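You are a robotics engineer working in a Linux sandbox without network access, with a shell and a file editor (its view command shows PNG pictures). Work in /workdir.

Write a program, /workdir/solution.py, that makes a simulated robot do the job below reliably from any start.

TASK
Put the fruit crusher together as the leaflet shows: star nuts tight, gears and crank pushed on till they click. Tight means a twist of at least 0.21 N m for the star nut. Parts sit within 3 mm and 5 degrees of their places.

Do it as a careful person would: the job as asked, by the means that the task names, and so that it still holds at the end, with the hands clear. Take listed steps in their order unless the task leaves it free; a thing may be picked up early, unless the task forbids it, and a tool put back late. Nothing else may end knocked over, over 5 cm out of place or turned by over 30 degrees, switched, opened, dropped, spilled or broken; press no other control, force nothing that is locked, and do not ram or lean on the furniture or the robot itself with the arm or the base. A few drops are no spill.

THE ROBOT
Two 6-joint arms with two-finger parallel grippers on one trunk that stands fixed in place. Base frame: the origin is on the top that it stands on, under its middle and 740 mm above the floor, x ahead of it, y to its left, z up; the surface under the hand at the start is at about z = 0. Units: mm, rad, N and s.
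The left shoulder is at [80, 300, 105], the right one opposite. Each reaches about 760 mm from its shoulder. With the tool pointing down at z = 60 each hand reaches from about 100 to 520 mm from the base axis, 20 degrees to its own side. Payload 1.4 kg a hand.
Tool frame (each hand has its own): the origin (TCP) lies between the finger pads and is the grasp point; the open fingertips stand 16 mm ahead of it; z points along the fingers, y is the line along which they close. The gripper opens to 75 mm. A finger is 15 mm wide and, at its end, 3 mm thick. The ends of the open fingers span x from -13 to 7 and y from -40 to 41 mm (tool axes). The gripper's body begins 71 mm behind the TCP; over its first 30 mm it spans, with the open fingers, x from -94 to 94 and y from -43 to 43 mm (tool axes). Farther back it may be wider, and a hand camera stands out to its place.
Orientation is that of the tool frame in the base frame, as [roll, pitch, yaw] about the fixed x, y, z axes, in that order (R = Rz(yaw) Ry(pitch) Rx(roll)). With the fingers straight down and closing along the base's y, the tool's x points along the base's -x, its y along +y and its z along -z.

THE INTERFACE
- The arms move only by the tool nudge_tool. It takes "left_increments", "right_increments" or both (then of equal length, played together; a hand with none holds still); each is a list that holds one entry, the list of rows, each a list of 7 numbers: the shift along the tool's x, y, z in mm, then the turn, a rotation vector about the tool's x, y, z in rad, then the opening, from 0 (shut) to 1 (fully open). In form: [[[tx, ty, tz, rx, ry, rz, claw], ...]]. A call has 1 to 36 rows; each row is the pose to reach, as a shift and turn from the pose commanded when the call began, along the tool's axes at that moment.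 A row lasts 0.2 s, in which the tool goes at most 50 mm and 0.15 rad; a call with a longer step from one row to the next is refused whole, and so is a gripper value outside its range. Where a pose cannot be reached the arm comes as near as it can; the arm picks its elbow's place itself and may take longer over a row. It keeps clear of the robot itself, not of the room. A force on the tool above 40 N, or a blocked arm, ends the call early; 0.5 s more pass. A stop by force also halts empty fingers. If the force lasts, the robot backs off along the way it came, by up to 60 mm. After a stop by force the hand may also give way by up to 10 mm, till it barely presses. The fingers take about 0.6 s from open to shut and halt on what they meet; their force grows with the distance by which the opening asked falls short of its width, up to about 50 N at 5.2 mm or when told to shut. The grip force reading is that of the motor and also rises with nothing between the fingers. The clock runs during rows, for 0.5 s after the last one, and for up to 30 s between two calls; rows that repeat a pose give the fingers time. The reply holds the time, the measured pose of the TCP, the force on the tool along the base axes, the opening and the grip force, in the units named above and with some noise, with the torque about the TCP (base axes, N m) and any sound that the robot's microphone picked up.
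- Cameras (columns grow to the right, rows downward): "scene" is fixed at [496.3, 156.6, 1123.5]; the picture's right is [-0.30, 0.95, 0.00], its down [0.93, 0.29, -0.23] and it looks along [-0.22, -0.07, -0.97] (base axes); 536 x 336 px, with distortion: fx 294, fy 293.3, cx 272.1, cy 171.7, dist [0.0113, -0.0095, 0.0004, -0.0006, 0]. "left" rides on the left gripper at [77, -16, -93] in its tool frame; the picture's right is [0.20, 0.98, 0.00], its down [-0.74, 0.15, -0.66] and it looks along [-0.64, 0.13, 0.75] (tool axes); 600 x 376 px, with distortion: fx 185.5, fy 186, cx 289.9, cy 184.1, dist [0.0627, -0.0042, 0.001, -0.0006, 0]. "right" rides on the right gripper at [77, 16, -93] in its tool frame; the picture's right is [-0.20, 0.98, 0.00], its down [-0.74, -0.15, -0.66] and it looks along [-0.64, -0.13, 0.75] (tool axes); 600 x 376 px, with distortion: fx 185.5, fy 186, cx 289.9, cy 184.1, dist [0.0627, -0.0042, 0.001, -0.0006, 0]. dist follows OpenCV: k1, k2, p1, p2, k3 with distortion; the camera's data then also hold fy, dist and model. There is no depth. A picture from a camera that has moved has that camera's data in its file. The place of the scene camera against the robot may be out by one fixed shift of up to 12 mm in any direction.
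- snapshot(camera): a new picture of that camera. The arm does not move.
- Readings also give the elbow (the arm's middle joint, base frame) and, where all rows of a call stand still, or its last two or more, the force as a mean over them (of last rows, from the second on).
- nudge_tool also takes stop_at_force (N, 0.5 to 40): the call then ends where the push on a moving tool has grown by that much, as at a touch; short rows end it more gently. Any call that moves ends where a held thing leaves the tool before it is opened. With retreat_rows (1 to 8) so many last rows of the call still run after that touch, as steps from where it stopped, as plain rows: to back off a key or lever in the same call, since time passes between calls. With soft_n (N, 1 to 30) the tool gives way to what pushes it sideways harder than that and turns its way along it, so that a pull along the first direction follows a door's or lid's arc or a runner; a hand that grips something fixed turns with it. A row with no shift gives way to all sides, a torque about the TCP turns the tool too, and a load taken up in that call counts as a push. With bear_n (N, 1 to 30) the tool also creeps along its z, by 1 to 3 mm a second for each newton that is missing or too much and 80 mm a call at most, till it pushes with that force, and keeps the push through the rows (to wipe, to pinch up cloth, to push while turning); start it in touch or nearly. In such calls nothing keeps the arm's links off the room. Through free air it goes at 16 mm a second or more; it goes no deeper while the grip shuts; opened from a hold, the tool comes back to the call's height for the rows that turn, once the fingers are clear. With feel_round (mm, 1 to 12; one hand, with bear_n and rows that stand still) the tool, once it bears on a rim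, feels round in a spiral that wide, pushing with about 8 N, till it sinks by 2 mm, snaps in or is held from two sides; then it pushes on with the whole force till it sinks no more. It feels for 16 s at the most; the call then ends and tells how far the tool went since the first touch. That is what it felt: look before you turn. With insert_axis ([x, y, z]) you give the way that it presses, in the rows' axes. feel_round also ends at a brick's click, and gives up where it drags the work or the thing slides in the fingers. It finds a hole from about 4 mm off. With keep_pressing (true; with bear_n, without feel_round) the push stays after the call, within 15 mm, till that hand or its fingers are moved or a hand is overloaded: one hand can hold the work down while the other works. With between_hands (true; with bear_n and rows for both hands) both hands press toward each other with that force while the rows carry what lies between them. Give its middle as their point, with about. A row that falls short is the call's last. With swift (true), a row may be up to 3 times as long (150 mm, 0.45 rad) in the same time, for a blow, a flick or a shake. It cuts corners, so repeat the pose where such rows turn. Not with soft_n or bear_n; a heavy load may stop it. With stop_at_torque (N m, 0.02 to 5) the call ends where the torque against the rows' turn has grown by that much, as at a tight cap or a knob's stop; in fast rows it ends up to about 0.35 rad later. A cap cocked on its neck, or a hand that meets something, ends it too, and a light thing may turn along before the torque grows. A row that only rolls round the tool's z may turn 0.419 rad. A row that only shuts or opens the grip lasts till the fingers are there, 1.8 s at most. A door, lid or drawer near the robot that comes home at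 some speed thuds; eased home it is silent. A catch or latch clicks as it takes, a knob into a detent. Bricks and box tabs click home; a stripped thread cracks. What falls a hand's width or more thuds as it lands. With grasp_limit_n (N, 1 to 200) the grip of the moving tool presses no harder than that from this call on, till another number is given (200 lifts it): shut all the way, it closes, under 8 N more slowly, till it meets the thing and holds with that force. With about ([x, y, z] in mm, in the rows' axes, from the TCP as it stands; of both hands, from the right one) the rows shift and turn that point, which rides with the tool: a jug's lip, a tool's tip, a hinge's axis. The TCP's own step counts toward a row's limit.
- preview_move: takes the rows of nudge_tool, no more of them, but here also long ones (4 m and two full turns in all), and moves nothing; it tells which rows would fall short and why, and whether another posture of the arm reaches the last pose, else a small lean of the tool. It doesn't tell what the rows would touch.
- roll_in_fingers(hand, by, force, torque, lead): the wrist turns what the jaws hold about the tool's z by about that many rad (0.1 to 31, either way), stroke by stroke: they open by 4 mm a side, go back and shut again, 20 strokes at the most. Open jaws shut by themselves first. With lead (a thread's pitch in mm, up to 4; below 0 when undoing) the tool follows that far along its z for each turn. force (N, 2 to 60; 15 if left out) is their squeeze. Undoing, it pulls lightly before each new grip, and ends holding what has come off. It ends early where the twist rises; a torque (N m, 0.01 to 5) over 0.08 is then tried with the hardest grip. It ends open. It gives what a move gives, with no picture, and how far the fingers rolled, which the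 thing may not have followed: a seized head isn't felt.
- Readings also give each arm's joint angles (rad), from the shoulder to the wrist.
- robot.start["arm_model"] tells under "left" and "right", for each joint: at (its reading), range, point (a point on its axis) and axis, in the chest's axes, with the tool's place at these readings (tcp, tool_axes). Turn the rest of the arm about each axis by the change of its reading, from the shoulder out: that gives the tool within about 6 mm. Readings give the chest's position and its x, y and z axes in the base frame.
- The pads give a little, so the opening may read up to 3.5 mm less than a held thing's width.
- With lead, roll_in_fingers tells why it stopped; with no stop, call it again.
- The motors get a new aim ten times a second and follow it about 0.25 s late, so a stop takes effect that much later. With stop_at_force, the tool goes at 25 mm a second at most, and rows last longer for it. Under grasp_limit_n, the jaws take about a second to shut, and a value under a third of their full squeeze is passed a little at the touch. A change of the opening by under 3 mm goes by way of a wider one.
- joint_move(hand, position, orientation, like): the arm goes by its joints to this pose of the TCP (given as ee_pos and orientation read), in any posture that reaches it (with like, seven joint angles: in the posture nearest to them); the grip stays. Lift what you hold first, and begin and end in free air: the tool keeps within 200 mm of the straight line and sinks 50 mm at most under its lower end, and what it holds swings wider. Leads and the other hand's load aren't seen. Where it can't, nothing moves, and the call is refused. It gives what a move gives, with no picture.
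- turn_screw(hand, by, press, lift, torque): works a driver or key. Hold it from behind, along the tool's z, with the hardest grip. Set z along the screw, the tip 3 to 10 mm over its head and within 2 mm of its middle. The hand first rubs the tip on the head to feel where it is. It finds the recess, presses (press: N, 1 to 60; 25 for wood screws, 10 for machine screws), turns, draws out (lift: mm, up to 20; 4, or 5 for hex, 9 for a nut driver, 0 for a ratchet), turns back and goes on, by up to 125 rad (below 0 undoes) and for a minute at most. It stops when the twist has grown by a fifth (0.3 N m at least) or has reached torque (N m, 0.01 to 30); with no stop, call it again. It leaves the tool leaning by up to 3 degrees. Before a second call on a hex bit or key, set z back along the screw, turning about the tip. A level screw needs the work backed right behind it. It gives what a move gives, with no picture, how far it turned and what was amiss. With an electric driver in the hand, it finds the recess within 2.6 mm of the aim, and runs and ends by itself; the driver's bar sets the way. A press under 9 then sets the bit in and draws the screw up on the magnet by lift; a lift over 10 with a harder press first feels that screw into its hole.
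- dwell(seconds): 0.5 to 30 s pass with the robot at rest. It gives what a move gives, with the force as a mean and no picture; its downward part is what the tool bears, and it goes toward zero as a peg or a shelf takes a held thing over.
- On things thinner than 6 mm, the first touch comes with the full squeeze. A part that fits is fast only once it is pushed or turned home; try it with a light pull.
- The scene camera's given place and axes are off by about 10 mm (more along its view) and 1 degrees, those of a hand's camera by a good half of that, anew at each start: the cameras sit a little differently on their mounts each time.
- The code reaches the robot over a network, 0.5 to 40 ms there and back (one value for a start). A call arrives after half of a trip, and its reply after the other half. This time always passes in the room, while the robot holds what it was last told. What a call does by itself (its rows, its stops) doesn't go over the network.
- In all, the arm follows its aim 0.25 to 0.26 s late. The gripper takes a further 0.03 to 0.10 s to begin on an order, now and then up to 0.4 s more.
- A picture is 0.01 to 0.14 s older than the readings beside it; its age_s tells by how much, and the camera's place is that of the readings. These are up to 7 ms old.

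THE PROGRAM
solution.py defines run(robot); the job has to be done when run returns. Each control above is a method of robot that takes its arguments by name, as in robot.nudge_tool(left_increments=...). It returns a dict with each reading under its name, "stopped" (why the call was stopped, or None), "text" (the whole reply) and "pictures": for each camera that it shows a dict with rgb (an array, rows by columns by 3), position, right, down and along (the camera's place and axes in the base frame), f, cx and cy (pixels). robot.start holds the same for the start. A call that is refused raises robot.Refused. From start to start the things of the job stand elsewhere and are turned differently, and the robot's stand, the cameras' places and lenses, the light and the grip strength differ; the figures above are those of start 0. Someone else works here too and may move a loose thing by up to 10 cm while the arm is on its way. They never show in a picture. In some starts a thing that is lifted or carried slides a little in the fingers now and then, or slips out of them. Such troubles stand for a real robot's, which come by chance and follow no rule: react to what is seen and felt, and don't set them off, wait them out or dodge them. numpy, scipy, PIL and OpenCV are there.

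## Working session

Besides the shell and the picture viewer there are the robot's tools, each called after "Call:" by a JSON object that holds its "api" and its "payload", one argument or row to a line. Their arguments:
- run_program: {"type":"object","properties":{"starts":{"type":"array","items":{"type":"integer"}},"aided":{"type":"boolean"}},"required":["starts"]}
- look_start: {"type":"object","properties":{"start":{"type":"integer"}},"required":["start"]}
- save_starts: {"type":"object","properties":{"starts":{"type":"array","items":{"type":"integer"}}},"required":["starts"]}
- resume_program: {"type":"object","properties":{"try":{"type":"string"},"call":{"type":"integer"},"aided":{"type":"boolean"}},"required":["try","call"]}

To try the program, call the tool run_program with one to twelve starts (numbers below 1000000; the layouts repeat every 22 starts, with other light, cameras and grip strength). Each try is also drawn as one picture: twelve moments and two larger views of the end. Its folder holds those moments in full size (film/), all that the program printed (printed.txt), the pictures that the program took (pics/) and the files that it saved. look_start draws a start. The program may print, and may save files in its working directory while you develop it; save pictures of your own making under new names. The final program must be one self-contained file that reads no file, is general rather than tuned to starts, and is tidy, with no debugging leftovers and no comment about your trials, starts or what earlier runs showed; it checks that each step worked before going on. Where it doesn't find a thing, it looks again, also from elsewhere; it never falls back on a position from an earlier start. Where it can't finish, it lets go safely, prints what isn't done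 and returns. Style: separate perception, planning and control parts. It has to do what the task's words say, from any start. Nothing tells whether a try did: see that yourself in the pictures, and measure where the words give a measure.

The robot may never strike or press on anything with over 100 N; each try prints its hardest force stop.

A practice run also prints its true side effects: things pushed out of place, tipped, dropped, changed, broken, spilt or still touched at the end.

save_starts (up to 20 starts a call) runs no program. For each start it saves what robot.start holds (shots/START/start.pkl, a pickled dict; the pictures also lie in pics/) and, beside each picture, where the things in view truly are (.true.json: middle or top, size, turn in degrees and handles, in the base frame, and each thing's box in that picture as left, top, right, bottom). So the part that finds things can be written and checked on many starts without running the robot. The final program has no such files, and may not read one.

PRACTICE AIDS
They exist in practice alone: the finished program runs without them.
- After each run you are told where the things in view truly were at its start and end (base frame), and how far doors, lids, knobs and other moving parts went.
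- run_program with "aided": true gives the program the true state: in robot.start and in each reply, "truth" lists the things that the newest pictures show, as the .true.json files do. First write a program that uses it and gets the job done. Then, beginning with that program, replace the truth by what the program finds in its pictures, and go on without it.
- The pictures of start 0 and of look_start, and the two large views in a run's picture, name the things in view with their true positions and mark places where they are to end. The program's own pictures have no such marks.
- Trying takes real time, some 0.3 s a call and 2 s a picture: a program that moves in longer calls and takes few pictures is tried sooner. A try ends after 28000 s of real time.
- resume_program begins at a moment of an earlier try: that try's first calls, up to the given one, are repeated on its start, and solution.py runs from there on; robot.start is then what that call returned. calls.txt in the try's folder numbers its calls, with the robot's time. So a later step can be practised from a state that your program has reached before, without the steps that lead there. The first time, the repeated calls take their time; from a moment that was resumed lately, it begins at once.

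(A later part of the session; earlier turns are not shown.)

```bash
cd /workdir; wc -l src/*.py dev/harness.py; cat src/j_finding.py
```

```text
   153 src/a_geometry.py
   183 src/b_solids.py
   132 src/c_models.py
   209 src/d_kinds.py
    89 src/e_kinematics.py
   170 src/f_belief.py
   112 src/g_world.py
   266 src/h_pictures.py
    98 src/i_eyes.py
   196 src/j_finding.py
   120 src/k_space.py
   333 src/l_plans.py
   157 src/m_arms.py
   156 src/n_handling.py
   269 src/o_mounting.py
    69 src/p_scout.py
    91 src/q_job.py
   138 dev/harness.py
  2941 total
# ======================================================================
# Perception III: finding things that may lie anywhere
# ======================================================================

CELL = 3.0
KIND_GROUPS = {(FRAME,): ("green",), (BLACK_ROLLER,): ("black",), (HOPPER, DISH, WHITE_ROLLER): ("white", "grey"),
               (CRANK,): ("red",), (NUT, BLACK_GEAR): ("black",), (BEARING,): ("brass",), (WHITE_GEAR,): ("white",)}
LYING_FLAT = spread((20, 20, 0.4), (0.4, 0.4, 15))


class Guess(Thing):
    """That a thing of some kind lies at some place: a belief of its own, with what each picture says to it."""

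    def __init__(self, kind, placed, covariance):
        super().__init__(Belief(), kind)
        self.put(None, placed, covariance)
        self.sightings = {}

    @property
    def support(self):
        return sum(min(s.share, s.length / 150) * max(min(s.score - LIKELY_FIT, s.tint - 0.12), -0.15)
                   for s in self.sightings.values())

    @property
    def is_seen_from_two_sides(self):
        rays = np.array([unit(picture.pose[:3, 3] - self.middle) for picture, sighting in self.sightings.items()
                         if sighting.score > LIKELY_FIT and sighting.share > 0.5])
        return len(rays) > 1 and (rays @ rays.T).min() < math.cos(15 * DEG)

    def is_like(self, other):
        return (self.kind is other.kind and norm(self.middle - other.middle) < 5
                and self.kind.angle_between(self.pose, other.pose) < 16 * DEG)


class Finder:
    """Gathers pictures, guesses from each what lies where, and weighs each guess in all the others."""

    CONVINCING, LEAD = 0.25, 0.06

    def __init__(self, eyes):
        self.eyes, self.world = eyes, eyes.world
        self.album, self.guesses, self.studied = [], [], 0

    def __enter__(self):
        self.unknowns = len(self.world.belief.unknowns)
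        return self

    def __exit__(self, *_):
        self.world.belief.keep_first(self.unknowns)

    def add(self, picture):
        picture.camera = picture.camera.frozen()
        self.album.append(picture)

    def missing(self, kind):
        return [thing for thing in self.world.things if thing.kind is kind and not thing.known]

    def patches(self, picture, tints, height):
        """The middles and areas of tinted patches that no known thing explains, the largest first."""
        xs, ys = np.arange(*WORK_AREA[0], CELL), np.arange(*WORK_AREA[1], CELL)
        points = grid(xs, ys, height)
        seen = apply(inverse(picture.pose), points)
        colours = picture.colours(picture.project(seen).reshape(len(xs), len(ys), 2))
        tinted = np.max([picture.likeness(colours, tint) for tint in tints], axis=0).ravel() > 0.5
        rays = unit(picture.pose[:3, 3] - points)
        tinted &= rays[:, 2] > 0.4
        if "white" in tints:
            tinted &= (points - rays * height / rays[:, 2:])[:, 0] < self.world.board.middle[0] + TABLE_FRONT
        covers = self.eyes.covers(picture) + [(STAND, inverse(picture.pose))]
        tinted[tinted] = picture.in_sight(seen[tinted], covers, margin=4.0)
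        mask = cv2.morphologyEx(tinted.reshape(len(xs), len(ys)).astype(np.uint8), cv2.MORPH_CLOSE, np.ones((3, 3)))
        _, _, stats, middles = cv2.connectedComponentsWithStats(mask)
        patches = [(np.array([xs[0] + CELL * row, ys[0] + CELL * column, height]), CELL ** 2 * cells)
                   for (column, row), cells in zip(middles[1:], stats[1:, cv2.CC_STAT_AREA])]
        return sorted(patches, key=lambda patch: -patch[1])[:14]

    def ways_to_lie(self, kind, spot):
        """The poses that a thing can have at a spot, and how freely it may depart from them."""
        step = np.clip(12 / kind.shape.radius, 10 * DEG, 30 * DEG)
        halves = [PI / (kind.symmetry if abs(rest[2, 2]) > 0.99 else 1) for rest in kind.rests]
        turns = [rot_z(yaw) @ rest for rest, half in zip(kind.rests, halves) for yaw in np.arange(-half, half - 0.01, step)]
        beyond, outward = self.world.beyond_board(spot)
        if kind is FRAME or abs(beyond) > min(kind.shape.radius + 8, 45):
            level = BOARD_TOP if kind is FRAME or beyond < 0 else 0.0
            return [kind.standing(t, *spot[:2], level) for t in turns], spread((3, 3, 0.4), (0.4, 0.4, step / 3 / DEG))
        poses = [kind.standing(t, *spot[:2], BOARD_TOP if beyond < 2 else 0.0) for t in turns]
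        for tilt in (10, 20, 30) if kind.round else (20,):
            leaning = turn(np.cross(Z, outward) * tilt * DEG * min(30 / kind.shape.radius, 1))
            poses += [kind.standing(leaning @ t, *spot[:2], 1.0) for t in turns]
        lean = min(150 / kind.shape.radius, 6)
        return poses, spread(4, (lean, lean, step / 3 / DEG))

    def weigh(self, guess, picture):
        """Lets a picture speak for or against a guess, and refine it."""
        if norm(picture.pose[:3, 3] - guess.middle) > 420 and guess.kind is not FRAME:
            return
        view = copy.copy(picture)
        anchor = self.world.frame if self.world.frame.known else picture.camera
        error = self.world.belief.covariance_of(picture.camera.jacobian_from(anchor))
        view.camera = Body(guess.belief, None, picture.pose, error)
        sighting = self.eyes.sight(view, guess)
        if sighting.share > 0.3:
            guess.sightings[picture] = sighting
            if sighting.seen:
                self.eyes.accept(view, guess, guess.shape, sighting, guess.kind.round)

    def rough_scores(self, evidence, shape, placed, offsets):
        """How well the shape fits when shifted by each offset, times the share of it that shows; and that share."""
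        picture = evidence.picture
        back = inverse(picture.pose)
        contour = Contour(picture, shape, back @ placed, picture.covers, most=70)
        if len(contour.pixels) < 12:
            return np.zeros(len(offsets)), 0.0
        blur = np.clip(shape.radius / 35 * picture.focal[0] / norm(apply(back @ placed, shape.middle)), 1.2, 3.2)
        points = apply(back @ placed, contour.edges.points) + (offsets @ back[:3, :3].T)[:, None]
        return contour.share * evidence.scores(contour, picture.project(points), round(2 * blur) / 2 + 0.2), contour.share

    def guesses_at(self, pictures, kind, spot):
        """The likeliest ways for a thing of this kind to lie near a spot, each weighed in the first of the pictures."""
        reach = kind.patch_offset
        steps = np.linspace(-reach, reach, 2 * int(reach / max(2.3, kind.shape.radius / 22) + 1) + 1)
        offsets, rough, guesses = grid(steps, steps, 0), [], []
        poses, covariance = self.ways_to_lie(kind, spot)
        maps = [picture.evidence_round(spot, kind.shape.radius + reach) for picture in pictures]
        for placed in poses:
            scores, shares = map(sum, zip(*(self.rough_scores(evidence, kind.shape, placed, offsets) for evidence in maps)))
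            rough.append(((scores.max() + 0.15) / (shares + 0.6), moved(placed, offsets[scores.argmax()])))
        for _, placed in sorted(rough, key=lambda pair: -pair[0])[:6]:
            guesses.append(Guess(kind, placed, covariance + spread(np.array([1, 1, 0]) * (1.5 + kind.shape.radius / 30), 0)))
            self.weigh(guesses[-1], pictures[0])
            if len(guesses) > 2 and max(guess.support for guess in guesses) < -0.04:
                break
        return guesses

    def pursue(self, picture, kind, spot):
        """Adds what the pictures suggest at a spot to the guesses, each weighed in all of them."""
        others = [other for other in self.album if other is not picture]
        qualities = view_quality(np.array([other.pose for other in self.album]), spot, self.world.bodies())
        others.sort(key=lambda other: -qualities[self.album.index(other)])
        helpers = [other for other in others[:2] if qualities[self.album.index(other)] > 0.1]
        for guess in sorted(self.guesses_at([picture] + helpers, kind, spot), key=lambda guess: -guess.support)[:4]:
            if guess.support > 0 and not any(guess.is_like(other) for other in self.guesses):
                for other in others:
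                    if guess.support > -0.1:
                        self.weigh(guess, other)
                self.guesses.append(guess)

    def is_sure(self, guess):
        """Whether the pictures bear a guess out, and better than any other for the same place."""
        rivals = [other.support for other in self.guesses if other.overlaps(guess) and not other.is_like(guess)]
        return (guess.support > self.CONVINCING and guess.is_seen_from_two_sides
                and guess.support > max(rivals, default=0) + self.LEAD * (len(guess.sightings) < 6))

    def adopt(self, guess):
        """Takes a guess for one of the missing things of its kind."""
        thing, level = self.missing(guess.kind)[0], guess.kind.at_rest(guess.pose, self.world.ground(guess.middle))
        thing.put(None, level, LYING_FLAT)
        if abs(thing.middle[2] - guess.middle[2]) > 3 or guess.kind.angle_between(level, guess.pose) > 7 * DEG:
            thing.put(None, guess.pose, spread(10, 10))
        for picture, sighting in guess.sightings.items():
            if sighting.score > LIKELY_FIT:
                self.eyes.accept(picture, thing, thing.shape, sighting, thing.kind.round)

    def settle(self):
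        """Takes the guesses that have become sure into the world, and drops those that cannot hold."""
        for guess in sorted(self.guesses, key=lambda guess: -guess.support):
            if guess.support < 0 or not self.missing(guess.kind) or not self.world.has_room(guess):
                self.guesses.remove(guess)
            elif self.is_sure(guess):
                self.adopt(guess)

    def leads(self, pictures, kinds):
        """The patches in the pictures that may be things of these kinds, the most promising first."""
        leads, least = [], min(kind.patch_area[0] for kind in kinds)
        for picture in pictures:
            leads += [(view_quality(picture.pose[None], spot)[0] * min(area / least, 4), picture, spot, area)
                      for spot, area in self.patches(picture, KIND_GROUPS[kinds], 22.0) if area > least]
        return [lead[1:] for lead in sorted(leads, key=lambda lead: -lead[0]) if lead[0] > 0.25]

    def study(self):
        """Goes through the pictures that are new."""
        new, self.studied = self.album[self.studied:], len(self.album)
        for guess, picture in itertools.product(self.guesses, new):
            self.weigh(guess, picture)
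        for kinds in (kinds for kinds in KIND_GROUPS if any(map(self.missing, kinds))):
            tried = []
            for picture, spot, area in self.leads(new, kinds):
                found = [thing for thing in self.world.things if thing.known and thing.kind in kinds]
                if (sum(norm(spot - other) < 25 for other in tried) < 2
                        and all(norm(spot - thing.middle) > 0.9 * thing.shape.radius for thing in found)):
                    tried.append(spot)
                    for kind in filter(self.missing, kinds):
                        if kind.patch_area[0] < area < kind.patch_area[1]:
                            self.pursue(picture, kind, spot)
                    self.settle()
        self.settle()
```

```bash
cd /workdir; cat src/p_scout.py src/q_job.py
```

```text
# ======================================================================
# Control IV: searching the work area
# ======================================================================

class Scout:
    """Moves the cameras about till things are found."""

    MOST_VIEWS, FIRST_SWEEP = 24, 8

    def __init__(self, handler):
        self.handler, self.world, self.eyes, self.has_surveyed = handler, handler.world, handler.eyes, False

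    def look_from(self, hand, motors):
        self.handler.park(self.world.other(hand))
        self.handler.go(hand, motors)
        picture = self.handler.look(hand)
        self.eyes.follow(picture, self.world.board)
        return picture

    def hints(self, finder):
        """Where the scene camera shows something that is tinted like a missing thing."""
        picture = self.eyes.overview()
        return [spot for kinds, tints in KIND_GROUPS.items() for spot, area in finder.patches(picture, tints, 22.0)
                if any(finder.missing(kind) and kind.patch_area[0] < area < kind.patch_area[1] for kind in kinds)]

    def wishes(self, finder, hints):
        """Points to look at, and how much each is wished for."""
        cells = grid(np.arange(*WORK_AREA[0], 40) + 20, np.arange(*WORK_AREA[1], 40) + 20, 22)
        for shape, placed in self.world.bodies():
            cells = cells[in_the_open([(shape, placed)], apply(placed, shape.middle) + 2000 * Z, cells)]
        points = np.vstack([cells, *hints])
        wishes = np.array([np.clip((110 - self.world.beyond_board(point)[0]) / 80, 0.03, 1) for point in points])
        wishes[len(cells):] *= 15
        return points, wishes

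    def look_further(self, finder, hints):
        view = most_telling_view(self.world, *self.wishes(finder, hints), [picture.pose for picture in finder.album])
        if not view:
            raise Setback("no place to look from")
        finder.add(self.look_from(*view))

    def find_frame(self):
        """The scene camera shows where the frame stands."""
        for hand in self.world.hands:
            self.handler.park(hand)
        finder, picture = Finder(self.eyes), self.eyes.overview()
        guesses = [guess for spot, area in finder.patches(picture, ["green"], 70.0)[:2] if area > FRAME.patch_area[0]
                   for guess in finder.guesses_at([picture], FRAME, spot)]
        best = max(guesses, key=lambda guess: guess.support)
        self.world.frame.put(None, best.pose, LYING_FLAT)
        self.eyes.accept(picture, self.world.frame, FRAME.shape, best.sightings[picture])

    def find_board(self):
        """The frame stands on the board."""
        board, picture = self.world.board, self.eyes.overview()
        board.put(None, moved(board.pose, (self.world.frame.middle - board.middle) * Y), spread((8, 8, 0.05), (0.02, 0.02, 1)))
        self.eyes.gauge_light(picture)
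        self.eyes.follow(picture, board, board.about_middle(spread((25, 25, 0.01), (0.01, 0.01, 2))), 1.0)

    def calibrate(self, finder, hand):
        """Learns from the frame how an arm and its camera truly stand."""
        frame = self.world.frame
        self.handler.arms[hand].set_gap(FULL_GAP)
        self.eyes.find_own_fingers(hand, self.eyes.picture(hand))
        for side in ((-0.3, hand.side, 1.2), (-1, 0.2 * hand.side, 1.5), (0.2, 0.5 * hand.side, 1.5)):
            space = Space(self.world, hand, other_arm=False, floor=self.world.unseen_height)
            motors = view_for(space, frame, frame.middle, (200, 260), lambda views: 3 * np.arccos(views @ unit(side)))
            if motors is not None:
                finder.add(self.look_from(hand, motors))
# ======================================================================
# The job
# ======================================================================

class Job:
    MOST_SETBACKS = 8

    def __init__(self, robot):
        self.robot, self.handler, self.seats = robot, Handler(robot), leaflet()
        self.world = self.handler.world
        self.parts = [self.world.add(seat.kind) for seat in self.seats]
        self.planner, self.scout = Planner(self.world), Scout(self.handler)

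    def choose(self, seat):
        """The part for the seat, and its next carry."""
        used = [other.part for other in self.seats]
        spare = [part for part in self.parts if part.kind is seat.kind and part not in used]
        spare = [part for part in spare if self.world.holder(part)] or spare
        self.scout.find_again(spare)
        options, trouble = [], Setback(f"the {seat.name} is nowhere to be seen")
        for part in (part for part in spare if part.known):
            try:
                options.append((self.planner.next_hop(part, seat), part))
            except Setback as setback:
                trouble = setback
        if not options:
            raise trouble
        return min(options, key=lambda option: option[0].cost)

    def advance(self, seat):
        """Does the next thing that the seat needs."""
        if not self.world.frame.known:
            self.scout.find_frame()
        if seat.part and seat.kind is NUT:
            return Tightening(self.handler, seat).run()
        if seat.part:
            return verify(self.handler, seat)
        hop, part = self.choose(seat)
        if not hop.hand.held:
            return self.handler.take(hop, part)
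        if hop.final:
            return fitting_for(seat)(self.handler, hop, seat).run()
        return self.handler.set_down(hop)

    def recover(self, setback):
        """Brings the belief in line with what went wrong, and gets the hands free."""
        print(setback)
        gone = [hand.held for hand in self.world.hands if hand.has_lost_part]
        for thing in gone + ([setback.thing] if isinstance(setback, Missing) else []):
            thing.forget()
            for hand in self.world.hands:
                hand.held = None if hand.held is thing else hand.held
            for seat in self.seats:
                seat.part = None if seat.part is thing else seat.part
        for hand in self.world.hands:
            if sweep(hand.motors, PARKED) > 60:
                self.handler.back_off(hand)

    def persist(self, step, is_done):
        """Repeats a step till its end is reached or too much has gone wrong; tells which."""
        setbacks = 0
        for _ in range(4 * self.MOST_SETBACKS):
            try:
                if not is_done() and setbacks < self.MOST_SETBACKS:
                    step()
            except (Setback, self.robot.Refused) as setback:
                setbacks += 1
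                with contextlib.suppress(Setback, self.robot.Refused):
                    self.recover(setback)
        return is_done()

    def withdraw(self):
        """Lays down what a hand still holds, and takes the hands away."""
        for hand in sorted(self.world.hands, key=lambda hand: not hand.held):
            if hand.held:
                self.handler.set_down(self.planner.way_to_put_down(hand.held))
            self.handler.park(hand)

    def run(self):
        hands = self.world.hands
        if self.persist(self.scout.survey, lambda: self.scout.has_surveyed):
            for seat in self.seats:
                if not self.persist(functools.partial(self.advance, seat), lambda: seat.done):
                    break
        self.persist(self.withdraw, lambda: all(not hand.held and sweep(hand.motors, PARKED) <= 60 for hand in hands))
        undone = [seat.name for seat in self.seats if not seat.done]
        print("Not done: " + ", ".join(undone) if undone else "The fruit crusher is put together.")


def run(robot):
    Job(robot).run()
```

```bash
cd /workdir; cat src/a_geometry.py src/b_solids.py src/c_models.py
```

```text
"""Assembles the fruit crusher: dish, bearings, rollers, hopper, star nuts, gears, crank."""
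import contextlib
import copy
import functools
import itertools
import math
from dataclasses import dataclass, field, replace

import cv2
import numpy as np
from scipy.sparse.csgraph import dijkstra
from scipy.spatial.transform import Rotation

cv2.setNumThreads(1)

# ======================================================================
# Geometry: poses are 4 x 4 matrices, lengths are mm, angles are rad
# ======================================================================

X, Y, Z = np.eye(3)
PI = math.pi
DEG = PI / 180


def unit(v):
    v = np.asarray(v, float)
    return v / np.maximum(np.linalg.norm(v, axis=-1, keepdims=True), 1e-12)


def norm(v):
    return float(np.linalg.norm(v))


def wrap(angle, period=2 * PI):
    return (angle + period / 2) % period - period / 2


def pose(rotation=None, position=(0, 0, 0)):
    t = np.eye(4)
    if rotation is not None:
        t[:3, :3] = rotation
    t[:3, 3] = position
    return t


def shift(x=0.0, y=0.0, z=0.0):
    return pose(None, (x, y, z))


def turn(vector):
    return pose(cv2.Rodrigues(np.asarray(vector, float))[0])


def turn_about(axis, angles):
    """Turns about axis number 0, 1 or 2: one pose for each of the angles."""
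    i, j = (axis + 1) % 3, (axis + 2) % 3
    t = np.zeros(np.shape(angles) + (4, 4))
    t[..., axis, axis] = t[..., 3, 3] = 1
    t[..., i, i] = t[..., j, j] = np.cos(angles)
    t[..., j, i] = np.sin(angles)
    t[..., i, j] = -t[..., j, i]
    return t


rot_x, rot_y, rot_z = (functools.partial(turn_about, axis) for axis in range(3))


def inverse(t):
    return np.linalg.inv(t)


def apply(t, points):
    """The points, moved by a pose or by each of a stack of poses."""
    points = np.asarray(points, float)
    offset = t[..., :3, 3] if points.ndim == 1 else t[..., None, :3, 3]
    return points @ np.swapaxes(t[..., :3, :3], -1, -2) + offset


def rotation_vector(t):
    r = t[:3, :3]
    v = np.array([r[2, 1] - r[1, 2], r[0, 2] - r[2, 0], r[1, 0] - r[0, 1]]) / 2
    sine, cosine = math.sqrt(v @ v), (r[0, 0] + r[1, 1] + r[2, 2] - 1) / 2
    if cosine < -0.9:
        return Rotation.from_matrix(r).as_rotvec()
    return v * (math.atan2(sine, cosine) / sine if sine > 1e-9 else 1.0)


def from_twist(v):
    """The pose that is shifted by v[:3] and turned by the rotation vector v[3:]."""
    t = turn(v[3:])
    t[:3, 3] = v[:3]
    return t


def to_twist(t):
    return np.concatenate([t[:3, 3], rotation_vector(t)])


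def adjoint(t):
    """Carries small twists from the axes of t into the axes that t is given in."""
    r, (x, y, z) = t[:3, :3], t[:3, 3]
    a = np.zeros((6, 6))
    a[:3, :3] = a[3:, 3:] = r
    a[:3, 3:] = np.array([[0, -z, y], [z, 0, -x], [-y, x, 0]]) @ r
    return a


def difference(a, b):
    """Distance and angle between two poses."""
    v = to_twist(inverse(a) @ b)
    return norm(v[:3]), norm(v[3:])


def between(a, b, fraction):
    return a @ from_twist(to_twist(inverse(a) @ b) * fraction)


def moved(t, offset):
    """The pose t (or a stack of them), shifted along the axes that it is given in."""
    t = t.copy()
    t[..., :3, 3] += offset
    return t


def turned(t, vector, about):
    """The pose t, turned by a rotation vector about a point."""
    return shift(*about) @ turn(vector) @ shift(*-np.asarray(about)) @ t


def axes_pose(z, x, position=(0, 0, 0)):
    """The pose with this z axis whose x axis is nearest to x."""
    z = unit(z)
    x = unit(np.asarray(x, float) - z * np.dot(x, z))
    return pose(np.column_stack([x, np.cross(z, x), z]), position)


def heading(angle):
    return np.array([math.cos(angle), math.sin(angle), 0.0])


def yaw_of(v):
    return math.atan2(v[1], v[0])


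def angle_between(a, b):
    return math.acos(np.clip(unit(a) @ unit(b), -1, 1))


def turn_onto(a, b):
    """The shortest rotation vector that takes direction a to direction b."""
    return unit(np.cross(a, b)) * angle_between(a, b)


# ======================================================================
# Shapes: every thing is a union of convex solids
# ======================================================================

class Solid:
    """The convex solid between two polygons with equally many corners.

    A smooth one shows no edges along its side; crispness weighs its edges in a fit.
    """

    def __init__(self, first, second, tint=None, smooth=False, crispness=1.0):
        a, b, n = np.array(first, float), np.array(second, float), len(first)
        self.first, self.second, self.tint, self.crispness = a, b, tint, crispness
        self.corners = np.vstack([a, b])
        a_next, b_next = np.roll(a, -1, 0), np.roll(b, -1, 0)
        normals = unit(np.vstack([np.cross(b_next - a, b - a_next),
                                  np.cross(a - a[0], a_next - a[0]).sum(0),
                                  np.cross(b - b[0], b_next - b[0]).sum(0)]))
        middles = np.vstack([(a + a_next + b + b_next) / 4, a.mean(0), b.mean(0)])
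        self.normals = normals * np.sign(((middles - self.corners.mean(0)) * normals).sum(1))[:, None]
        self.offsets = (self.normals * middles).sum(1)
        side = np.arange(n)
        self.starts, self.ends = np.vstack([a, b, a]), np.vstack([a_next, b_next, b])
        self.faces = np.vstack([np.c_[side, side * 0 + n], np.c_[side, side * 0 + n + 1], np.c_[side, side - 1] % n])
        self.sharp = np.r_[np.ones(2 * n, bool), np.full(n, not smooth)]

    def skin(self, spacing):
        """Points all over the surface, no farther apart than spacing."""
        def patch(p, q, r, s):
            u = np.linspace(0, 1, int(max(norm(q - p), norm(s - r)) / spacing) + 2)[:, None, None]
            v = np.linspace(0, 1, int(max(norm(r - p), norm(s - q)) / spacing) + 2)[:, None]
            return ((p + u * (q - p)) * (1 - v) + (r + u * (s - r)) * v).reshape(-1, 3)

        a, b = self.first, self.second
        sides = [patch(a[i - 1], a[i], b[i - 1], b[i]) for i in range(len(a))]
        caps = [patch(c[i], c[i + 1], c[-1 - i], c[-2 - i]) for c in (a, b) for i in range((len(a) - 1) // 2)]
        return np.vstack(sides + caps)


def prism(outline, z0, z1, top=None, **look):
    top = outline if top is None else top
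    return Solid(np.c_[outline, np.full(len(outline), z0)], np.c_[top, np.full(len(top), z1)], **look)


def rectangle(x0, x1, y0, y1):
    return np.array([[x0, y0], [x1, y0], [x1, y1], [x0, y1]], float)


def rounded(half_x, half_y, radius):
    return np.array([np.array([sx * (half_x - radius), sy * (half_y - radius)]) + radius * heading(a)[:2]
                     for k, (sx, sy) in enumerate(((1, 1), (-1, 1), (-1, -1), (1, -1)))
                     for a in (k + np.array([0, 0.5, 1])) * PI / 2])


def box(x0, x1, y0, y1, z0, z1, **look):
    return prism(rectangle(x0, x1, y0, y1), z0, z1, **look)


def circle(radius, corners):
    a = np.arange(corners) * 2 * PI / corners
    return 2 * radius / (1 + math.cos(PI / corners)) * np.c_[np.cos(a), np.sin(a)]


def cylinder(radius, z0, z1, top_radius=None, at=(0, 0), corners=16, **look):
    return prism(circle(radius, corners) + at, z0, z1, circle(top_radius or radius, corners) + at,
                 smooth=True, **look)


def walls(inner, outer, z0, z1, inner_top=None, outer_top=None, **look):
    """The solids that fill the space between two closed outlines."""
    inner_top = inner if inner_top is None else inner_top
    outer_top = outer if outer_top is None else outer_top
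    return [prism([inner[i - 1], inner[i], outer[i], outer[i - 1]], z0, z1,
                  [inner_top[i - 1], inner_top[i], outer_top[i], outer_top[i - 1]], **look)
            for i in range(len(inner))]


@dataclass
class Edges:
    """Points along edges, with the normals of the two faces that meet at each."""
    points: np.ndarray
    directions: np.ndarray
    normals: np.ndarray
    lengths: np.ndarray
    sharp: np.ndarray
    crispness: np.ndarray
    tints: np.ndarray

    def __getitem__(self, which):
        return Edges(*(values[which] for values in vars(self).values()))

    @staticmethod
    def joined(parts):
        return Edges(*(np.concatenate(values) for values in zip(*(vars(p).values() for p in parts))))

    @staticmethod
    def of_solid(solid, spacing):
        spans = solid.ends - solid.starts
        lengths = np.linalg.norm(spans, axis=1)
        counts = np.maximum(np.round(lengths / spacing), 1).astype(int)
        edge = np.repeat(np.arange(len(spans)), counts)
        fraction = np.concatenate([(np.arange(n) + 0.5) / n for n in counts])
        return Edges(solid.starts[edge] + fraction[:, None] * spans[edge], unit(spans)[edge],
                     solid.normals[solid.faces][edge], (lengths / counts)[edge], solid.sharp[edge],
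                     np.full(len(edge), solid.crispness), np.full(len(edge), TINTS.index(solid.tint)))

    @staticmethod
    def of_hole(x, y, z, radius, facing):
        """The rim of a hole in a face that looks along +z or -z."""
        a = np.arange(16) * PI / 8
        return Edges(np.c_[x + radius * np.cos(a), y + radius * np.sin(a), np.full(16, z)],
                     np.c_[-np.sin(a), np.cos(a), 0 * a], np.tile(facing * Z, (16, 2, 1)),
                     np.full(16, radius * PI / 8), np.ones(16, bool), np.ones(16), np.zeros(16, int))


TINTS = [None, "green", "brass", "white", "black", "red", "grey", "board"]


class Shape:
    """Solids and holes, with edge points for fitting and skin points for clearance."""

    def __init__(self, solids, spacing, holes=()):
        self.solids, self.spacing, self.holes = solids, spacing, holes
        self.corners = np.vstack([s.corners for s in solids])
        self.low, self.high = self.corners.min(0), self.corners.max(0)
        self.middle = (self.low + self.high) / 2
        self.radius = np.linalg.norm(self.corners - self.middle, axis=1).max()
        self.planes = [np.array([np.c_[s.normals, -s.offsets] for s in solids if len(s.normals) == n], np.float32)
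                       for n in sorted({len(s.normals) for s in solids})]

    def _distances(self, points):
        """For each solid, a lower bound of each point's distance to it; below zero inside."""
        columns = np.vstack([points.T, np.ones(len(points))]).astype(np.float32)
        return np.vstack([(planes.reshape(-1, 4) @ columns).reshape(*planes.shape[:2], -1).max(1)
                          for planes in self.planes])

    def outside_by(self, points):
        return self._distances(points).min(0)

    def edges(self):
        """All edges but those that are buried, or are only a seam in a flat face."""
        edges = Edges.joined([Edges.of_solid(s, self.spacing) for s in self.solids])
        first, across = edges.normals[:, 0], np.cross(edges.directions, edges.normals[:, 0])
        filled = sum(self.outside_by(edges.points + 0.2 * (math.cos(a) * first + math.sin(a) * across)) < 1e-3
                     for a in (np.arange(16) + 0.5) * PI / 8)
        alone = (self._distances(edges.points) < 0.05).sum(0) == 1
        creases = edges[(filled < 15) & (alone | (np.abs(filled - 8) > 1))]
        return Edges.joined([creases] + [Edges.of_hole(*hole) for hole in self.holes])

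    @functools.cache
    def skin(self, spacing):
        """Points all over the outside, about that far apart."""
        points = np.vstack([self.corners] + [s.skin(spacing) for s in self.solids])
        points = points[self.outside_by(points) > -0.1]
        return points[np.unique(np.floor(points / (0.7 * spacing)), axis=0, return_index=True)[1]]

    def hides(self, eye, points, margin):
        """Which points lie behind the shape, grown by margin, as seen from the eye."""
        rays = points - eye
        along = np.clip(rays @ (self.middle - eye) / (rays * rays).sum(1), 0, 1)
        near = np.linalg.norm(eye + along[:, None] * rays - self.middle, axis=1) < self.radius + 2 * abs(margin)
        if near.any():
            columns, hit = rays[near].T.astype(np.float32), False
            for planes in self.planes:
                rate = (planes[..., :3].reshape(-1, 3) @ columns).reshape(*planes.shape[:2], -1) + np.float32(1e-7)
                crossing = (margin - planes @ np.append(eye, 1)).astype(np.float32)[..., None] / rate
                enters = np.where(rate < 0, crossing, 0).max(1)
                leaves = np.where(rate > 0, crossing, 1).min(1)
                hit = hit | (np.maximum(enters, 0) < np.minimum(leaves, 1)).any(0)
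            near[near] = hit
        return near

    def edges_seen_from(self, eye):
        """The edges that are in sight, and which of them lie on an outline."""
        edges = self.edges
        facing = np.einsum("nkj,nj->nk", edges.normals, eye - edges.points) > 0
        outline = facing[:, 0] != facing[:, 1]
        index = np.flatnonzero(outline | (edges.sharp & facing[:, 0]))
        index = index[~self.hides(eye, edges.points[index], -0.08)]
        return edges[index], outline[index]


# ======================================================================
# Models of the crusher's parts and of the hands
# ======================================================================

BOARD_TOP, TABLE_FRONT = 12.0, 198.0
WALL_MIDDLE, WALL_TOP, SLOT_FLOOR, SLOT_X = 56.15, 104.3, 69.0, 22.0
STUD_X, STUD_TOP, AXLE_HEIGHT, PLATE = 95.0, 116.0, 82.0, 2.0
COLLAR, SHORT_END, LONG_END = 68.0, 88.0, 107.0
NUT_WIDTH, NUT_TOP, PITCH = 29.6, 23.0, 1.0
SIGNS = (1, -1)


def span(sign, a, b):
    return sorted((sign * a, sign * b))


def frame_shape():
    """x runs along the frame, y toward the side of the gears."""
    solids = [box(-108, 108, -75, 75, 0, 7, tint="green")]
    for s in SIGNS:
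        y = span(s, 50.3, 62)
        solids += [box(-105.3, 105.3, *y, 7, SLOT_FLOOR, tint="green"),
                   box(*span(s, 85, 105.3), -50.3, 50.3, 94, WALL_TOP, tint="green"),
                   box(*span(s, 68.5, 72.5), -50.3, 50.3, 7, 13, tint="green"),
                   cylinder(3.15, WALL_TOP, STUD_TOP, at=(s * STUD_X, 0), corners=12)]
        solids += [box(*x, *y, SLOT_FLOOR, WALL_TOP, tint="green")
                   for x in ((-105.3, -32.65), (-11.35, 11.35), (32.65, 105.3))]
    return Shape(solids, 3.0)


def board_shape():
    """The origin lies in the middle of the top. The far edge does not stand out from the table's rim."""
    shape = Shape([box(-165, 165, -430, 430, -BOARD_TOP, 0, tint="board")], 8.0)
    shape.edges = shape.edges[shape.edges.points[:, 0] < 160]
    return shape


def dish_shape():
    solids = walls(rounded(59.7, 40, 3.5), rounded(62.2, 42.5, 6), 0, 36, rounded(62.5, 43.5, 3.5),
                   rounded(65, 46, 6), tint="white", smooth=True)
    return Shape(solids + [prism(rounded(59.7, 40, 3.5), 0, 2.5, tint="white", smooth=True, crispness=0.2)], 2.5)


def bearing_shape():
    """x runs through the fork, z up along its prongs."""
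    solids = [box(-8.6, 8.6, -5.4, 5.4, 0, 8, tint="brass")]
    for s in SIGNS:
        prong = [(s * 5.4, 0), (s * 10, 0), (s * 10, 34), (s * 7.8, 34), (s * 5.4, 31)]
        solids.append(Solid([(-8.6, y, z) for y, z in prong], [(8.6, y, z) for y, z in prong], tint="brass"))
        solids += [box(*span(k, 6.5, 8.6), *span(s, 10, 13.1), 0, 34, tint="brass") for k in SIGNS]
    return Shape(solids, 1.2)


def roller_shape(tint, end):
    """z runs from the middle toward the drive end."""
    return Shape([cylinder(19.8, -46.5, 46.5, corners=24, tint=tint, crispness=0.6),
                  cylinder(5, -67, -46.5, corners=12), cylinder(5, 46.5, end, corners=12),
                  cylinder(6.7, COLLAR - 2, COLLAR, corners=12, crispness=0.3)], 1.6)


def hopper_shape():
    def outline(x, y):
        return rectangle(-x, x, -y, y)

    throat = outline(33.8, 43.5)
    solids = walls(throat, outline(107, 61.6), 0, PLATE, tint="grey")
    solids += walls(throat, outline(36.3, 46), PLATE, 68, outline(53.8, 65.7), outline(56.3, 68.2), tint="grey")
    return Shape(solids, 3.0, [(s * STUD_X, 0, PLATE, 4.5, 1) for s in SIGNS])


def nut_shape():
    """The origin lies at the mouth of the thread; a lobe points along x."""
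    lobes = [cylinder(5.5, 10.7, 23, at=9.5 * heading(k * PI / 3)[:2], corners=12, tint="black") for k in range(6)]
    return Shape([cylinder(9.2, 0, 10.7, tint="brass"), cylinder(13.3, 10.7, 23, corners=12, tint="black")] + lobes,
                 1.2, [(0, 0, 0, 3.3, -1)])


def gear_shape(tint):
    """The origin lies at the mouth of the bore on the flat side; z points to the hub."""
    return Shape([cylinder(21.8, 0, 8, corners=24, tint=tint, crispness=0.5), cylinder(11, 8, 20, tint=tint)],
                 1.3, [(0, 0, 20, 5.2, 1), (0, 0, 0, 5.2, -1)])


def crank_shape():
    """The origin lies at the mouth of the bore; x points along the arm, z along the handle."""
    handle = [cylinder(r0, z0, z1, r1, at=(58, 0)) for r0, z0, z1, r1 in
              ((7, 23.5, 30, 9.5), (9.5, 30, 56, 9.5), (9.5, 56, 62, 6))]
    arm = prism(rounded(38.2, 8.9, 2.5) + (28.8, 0), 16.5, 23.5, tint="red", smooth=True)
    return Shape([cylinder(10, 0, 16.5), arm] + handle, 1.4, [(0, 0, 0, 5.2, -1)])


def finger_solids(sign, gap):
    """One finger in the tool's axes, from rows of: z, far edge, inner face, outer face."""
    rows = ((16, -3.6, -0.4, 2.9), (4, -17.3, 0.3, 5.0), (-5, -25.5, 0.8, 6.5), (-12, -31.7, 1.2, 8.3),
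            (-35, -52, 2.5, 17.9), (-60.7, -76, 3.9, 28.6), (-71, -76, 3.9, 28.6))
    cuts = [[(x, sign * (gap / 2 + y), z) for x, y in ((far, inner), (5.8, inner), (5.8, outer), (far, outer))]
            for z, far, inner, outer in rows]
    return [Solid(a, b, tint="black") for a, b in zip(cuts, cuts[1:])]


def open_fingers_shape():
    """Both fingers, fully open, with only the edges that the hand's own camera sees well."""
    shape = Shape(finger_solids(1, FULL_GAP) + finger_solids(-1, FULL_GAP), 1.5)
    edges = Edges.joined([Edges.of_solid(s, 1.5) for s in shape.solids])
    x, z = edges.points[:, 0], edges.points[:, 2]
    shape.edges = edges[((np.abs(edges.directions[:, 2]) > 0.3) | (z > 15.9)) & (z > np.where(x > 0, -60, -35))]
    return shape


def palm_shape():
    return Shape([box(-94, 6, -46, 46, -100, -71), box(-76, 6, -40, 40, -71, -66),
                  cylinder(34, -170, -100, at=(-44, 0), corners=8)], 5.0)


def camera_shape(side):
    stalk = Solid([(-12, y, z) for y, z in rectangle(-5, 5, -120, -110)],
                  [(80, y - 16 * side, z) for y, z in rectangle(-5, 5, -113, -103)])
    return Shape([stalk, cylinder(21, -122, -80, at=(85, -17 * side), corners=8)], 4.0)


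FULL_GAP, SHUT = 75.0, 3.0
FINGERS = [Shape(finger_solids(s, 0), 1.6) for s in SIGNS]
PALM = palm_shape()
STAND = Shape([cylinder(48, 0, 900, corners=8),
               prism(rectangle(-400, -60, -500, 600), 0, 700, rectangle(-500, -340, -500, 600))]
              + [solid for s in SIGNS for solid in (cylinder(48, 0, 150, at=(60, 300 * s), corners=8),
                                                    box(22, 98, *span(s, 195, 405), 0, 24))], 50.0)
BLOCK = Shape([box(92, 118, 337, 363, 0, 14)], 3.0)
LINK_SHAPES = {1: Shape([box(-38, 38, -45, 45, -35, 300)], 20.0), 2: Shape([box(-95, -15, -38, 38, 0, 280)], 20.0),
               3: Shape([box(-80, 35, -38, 38, 10, 110)], 20.0)}
```

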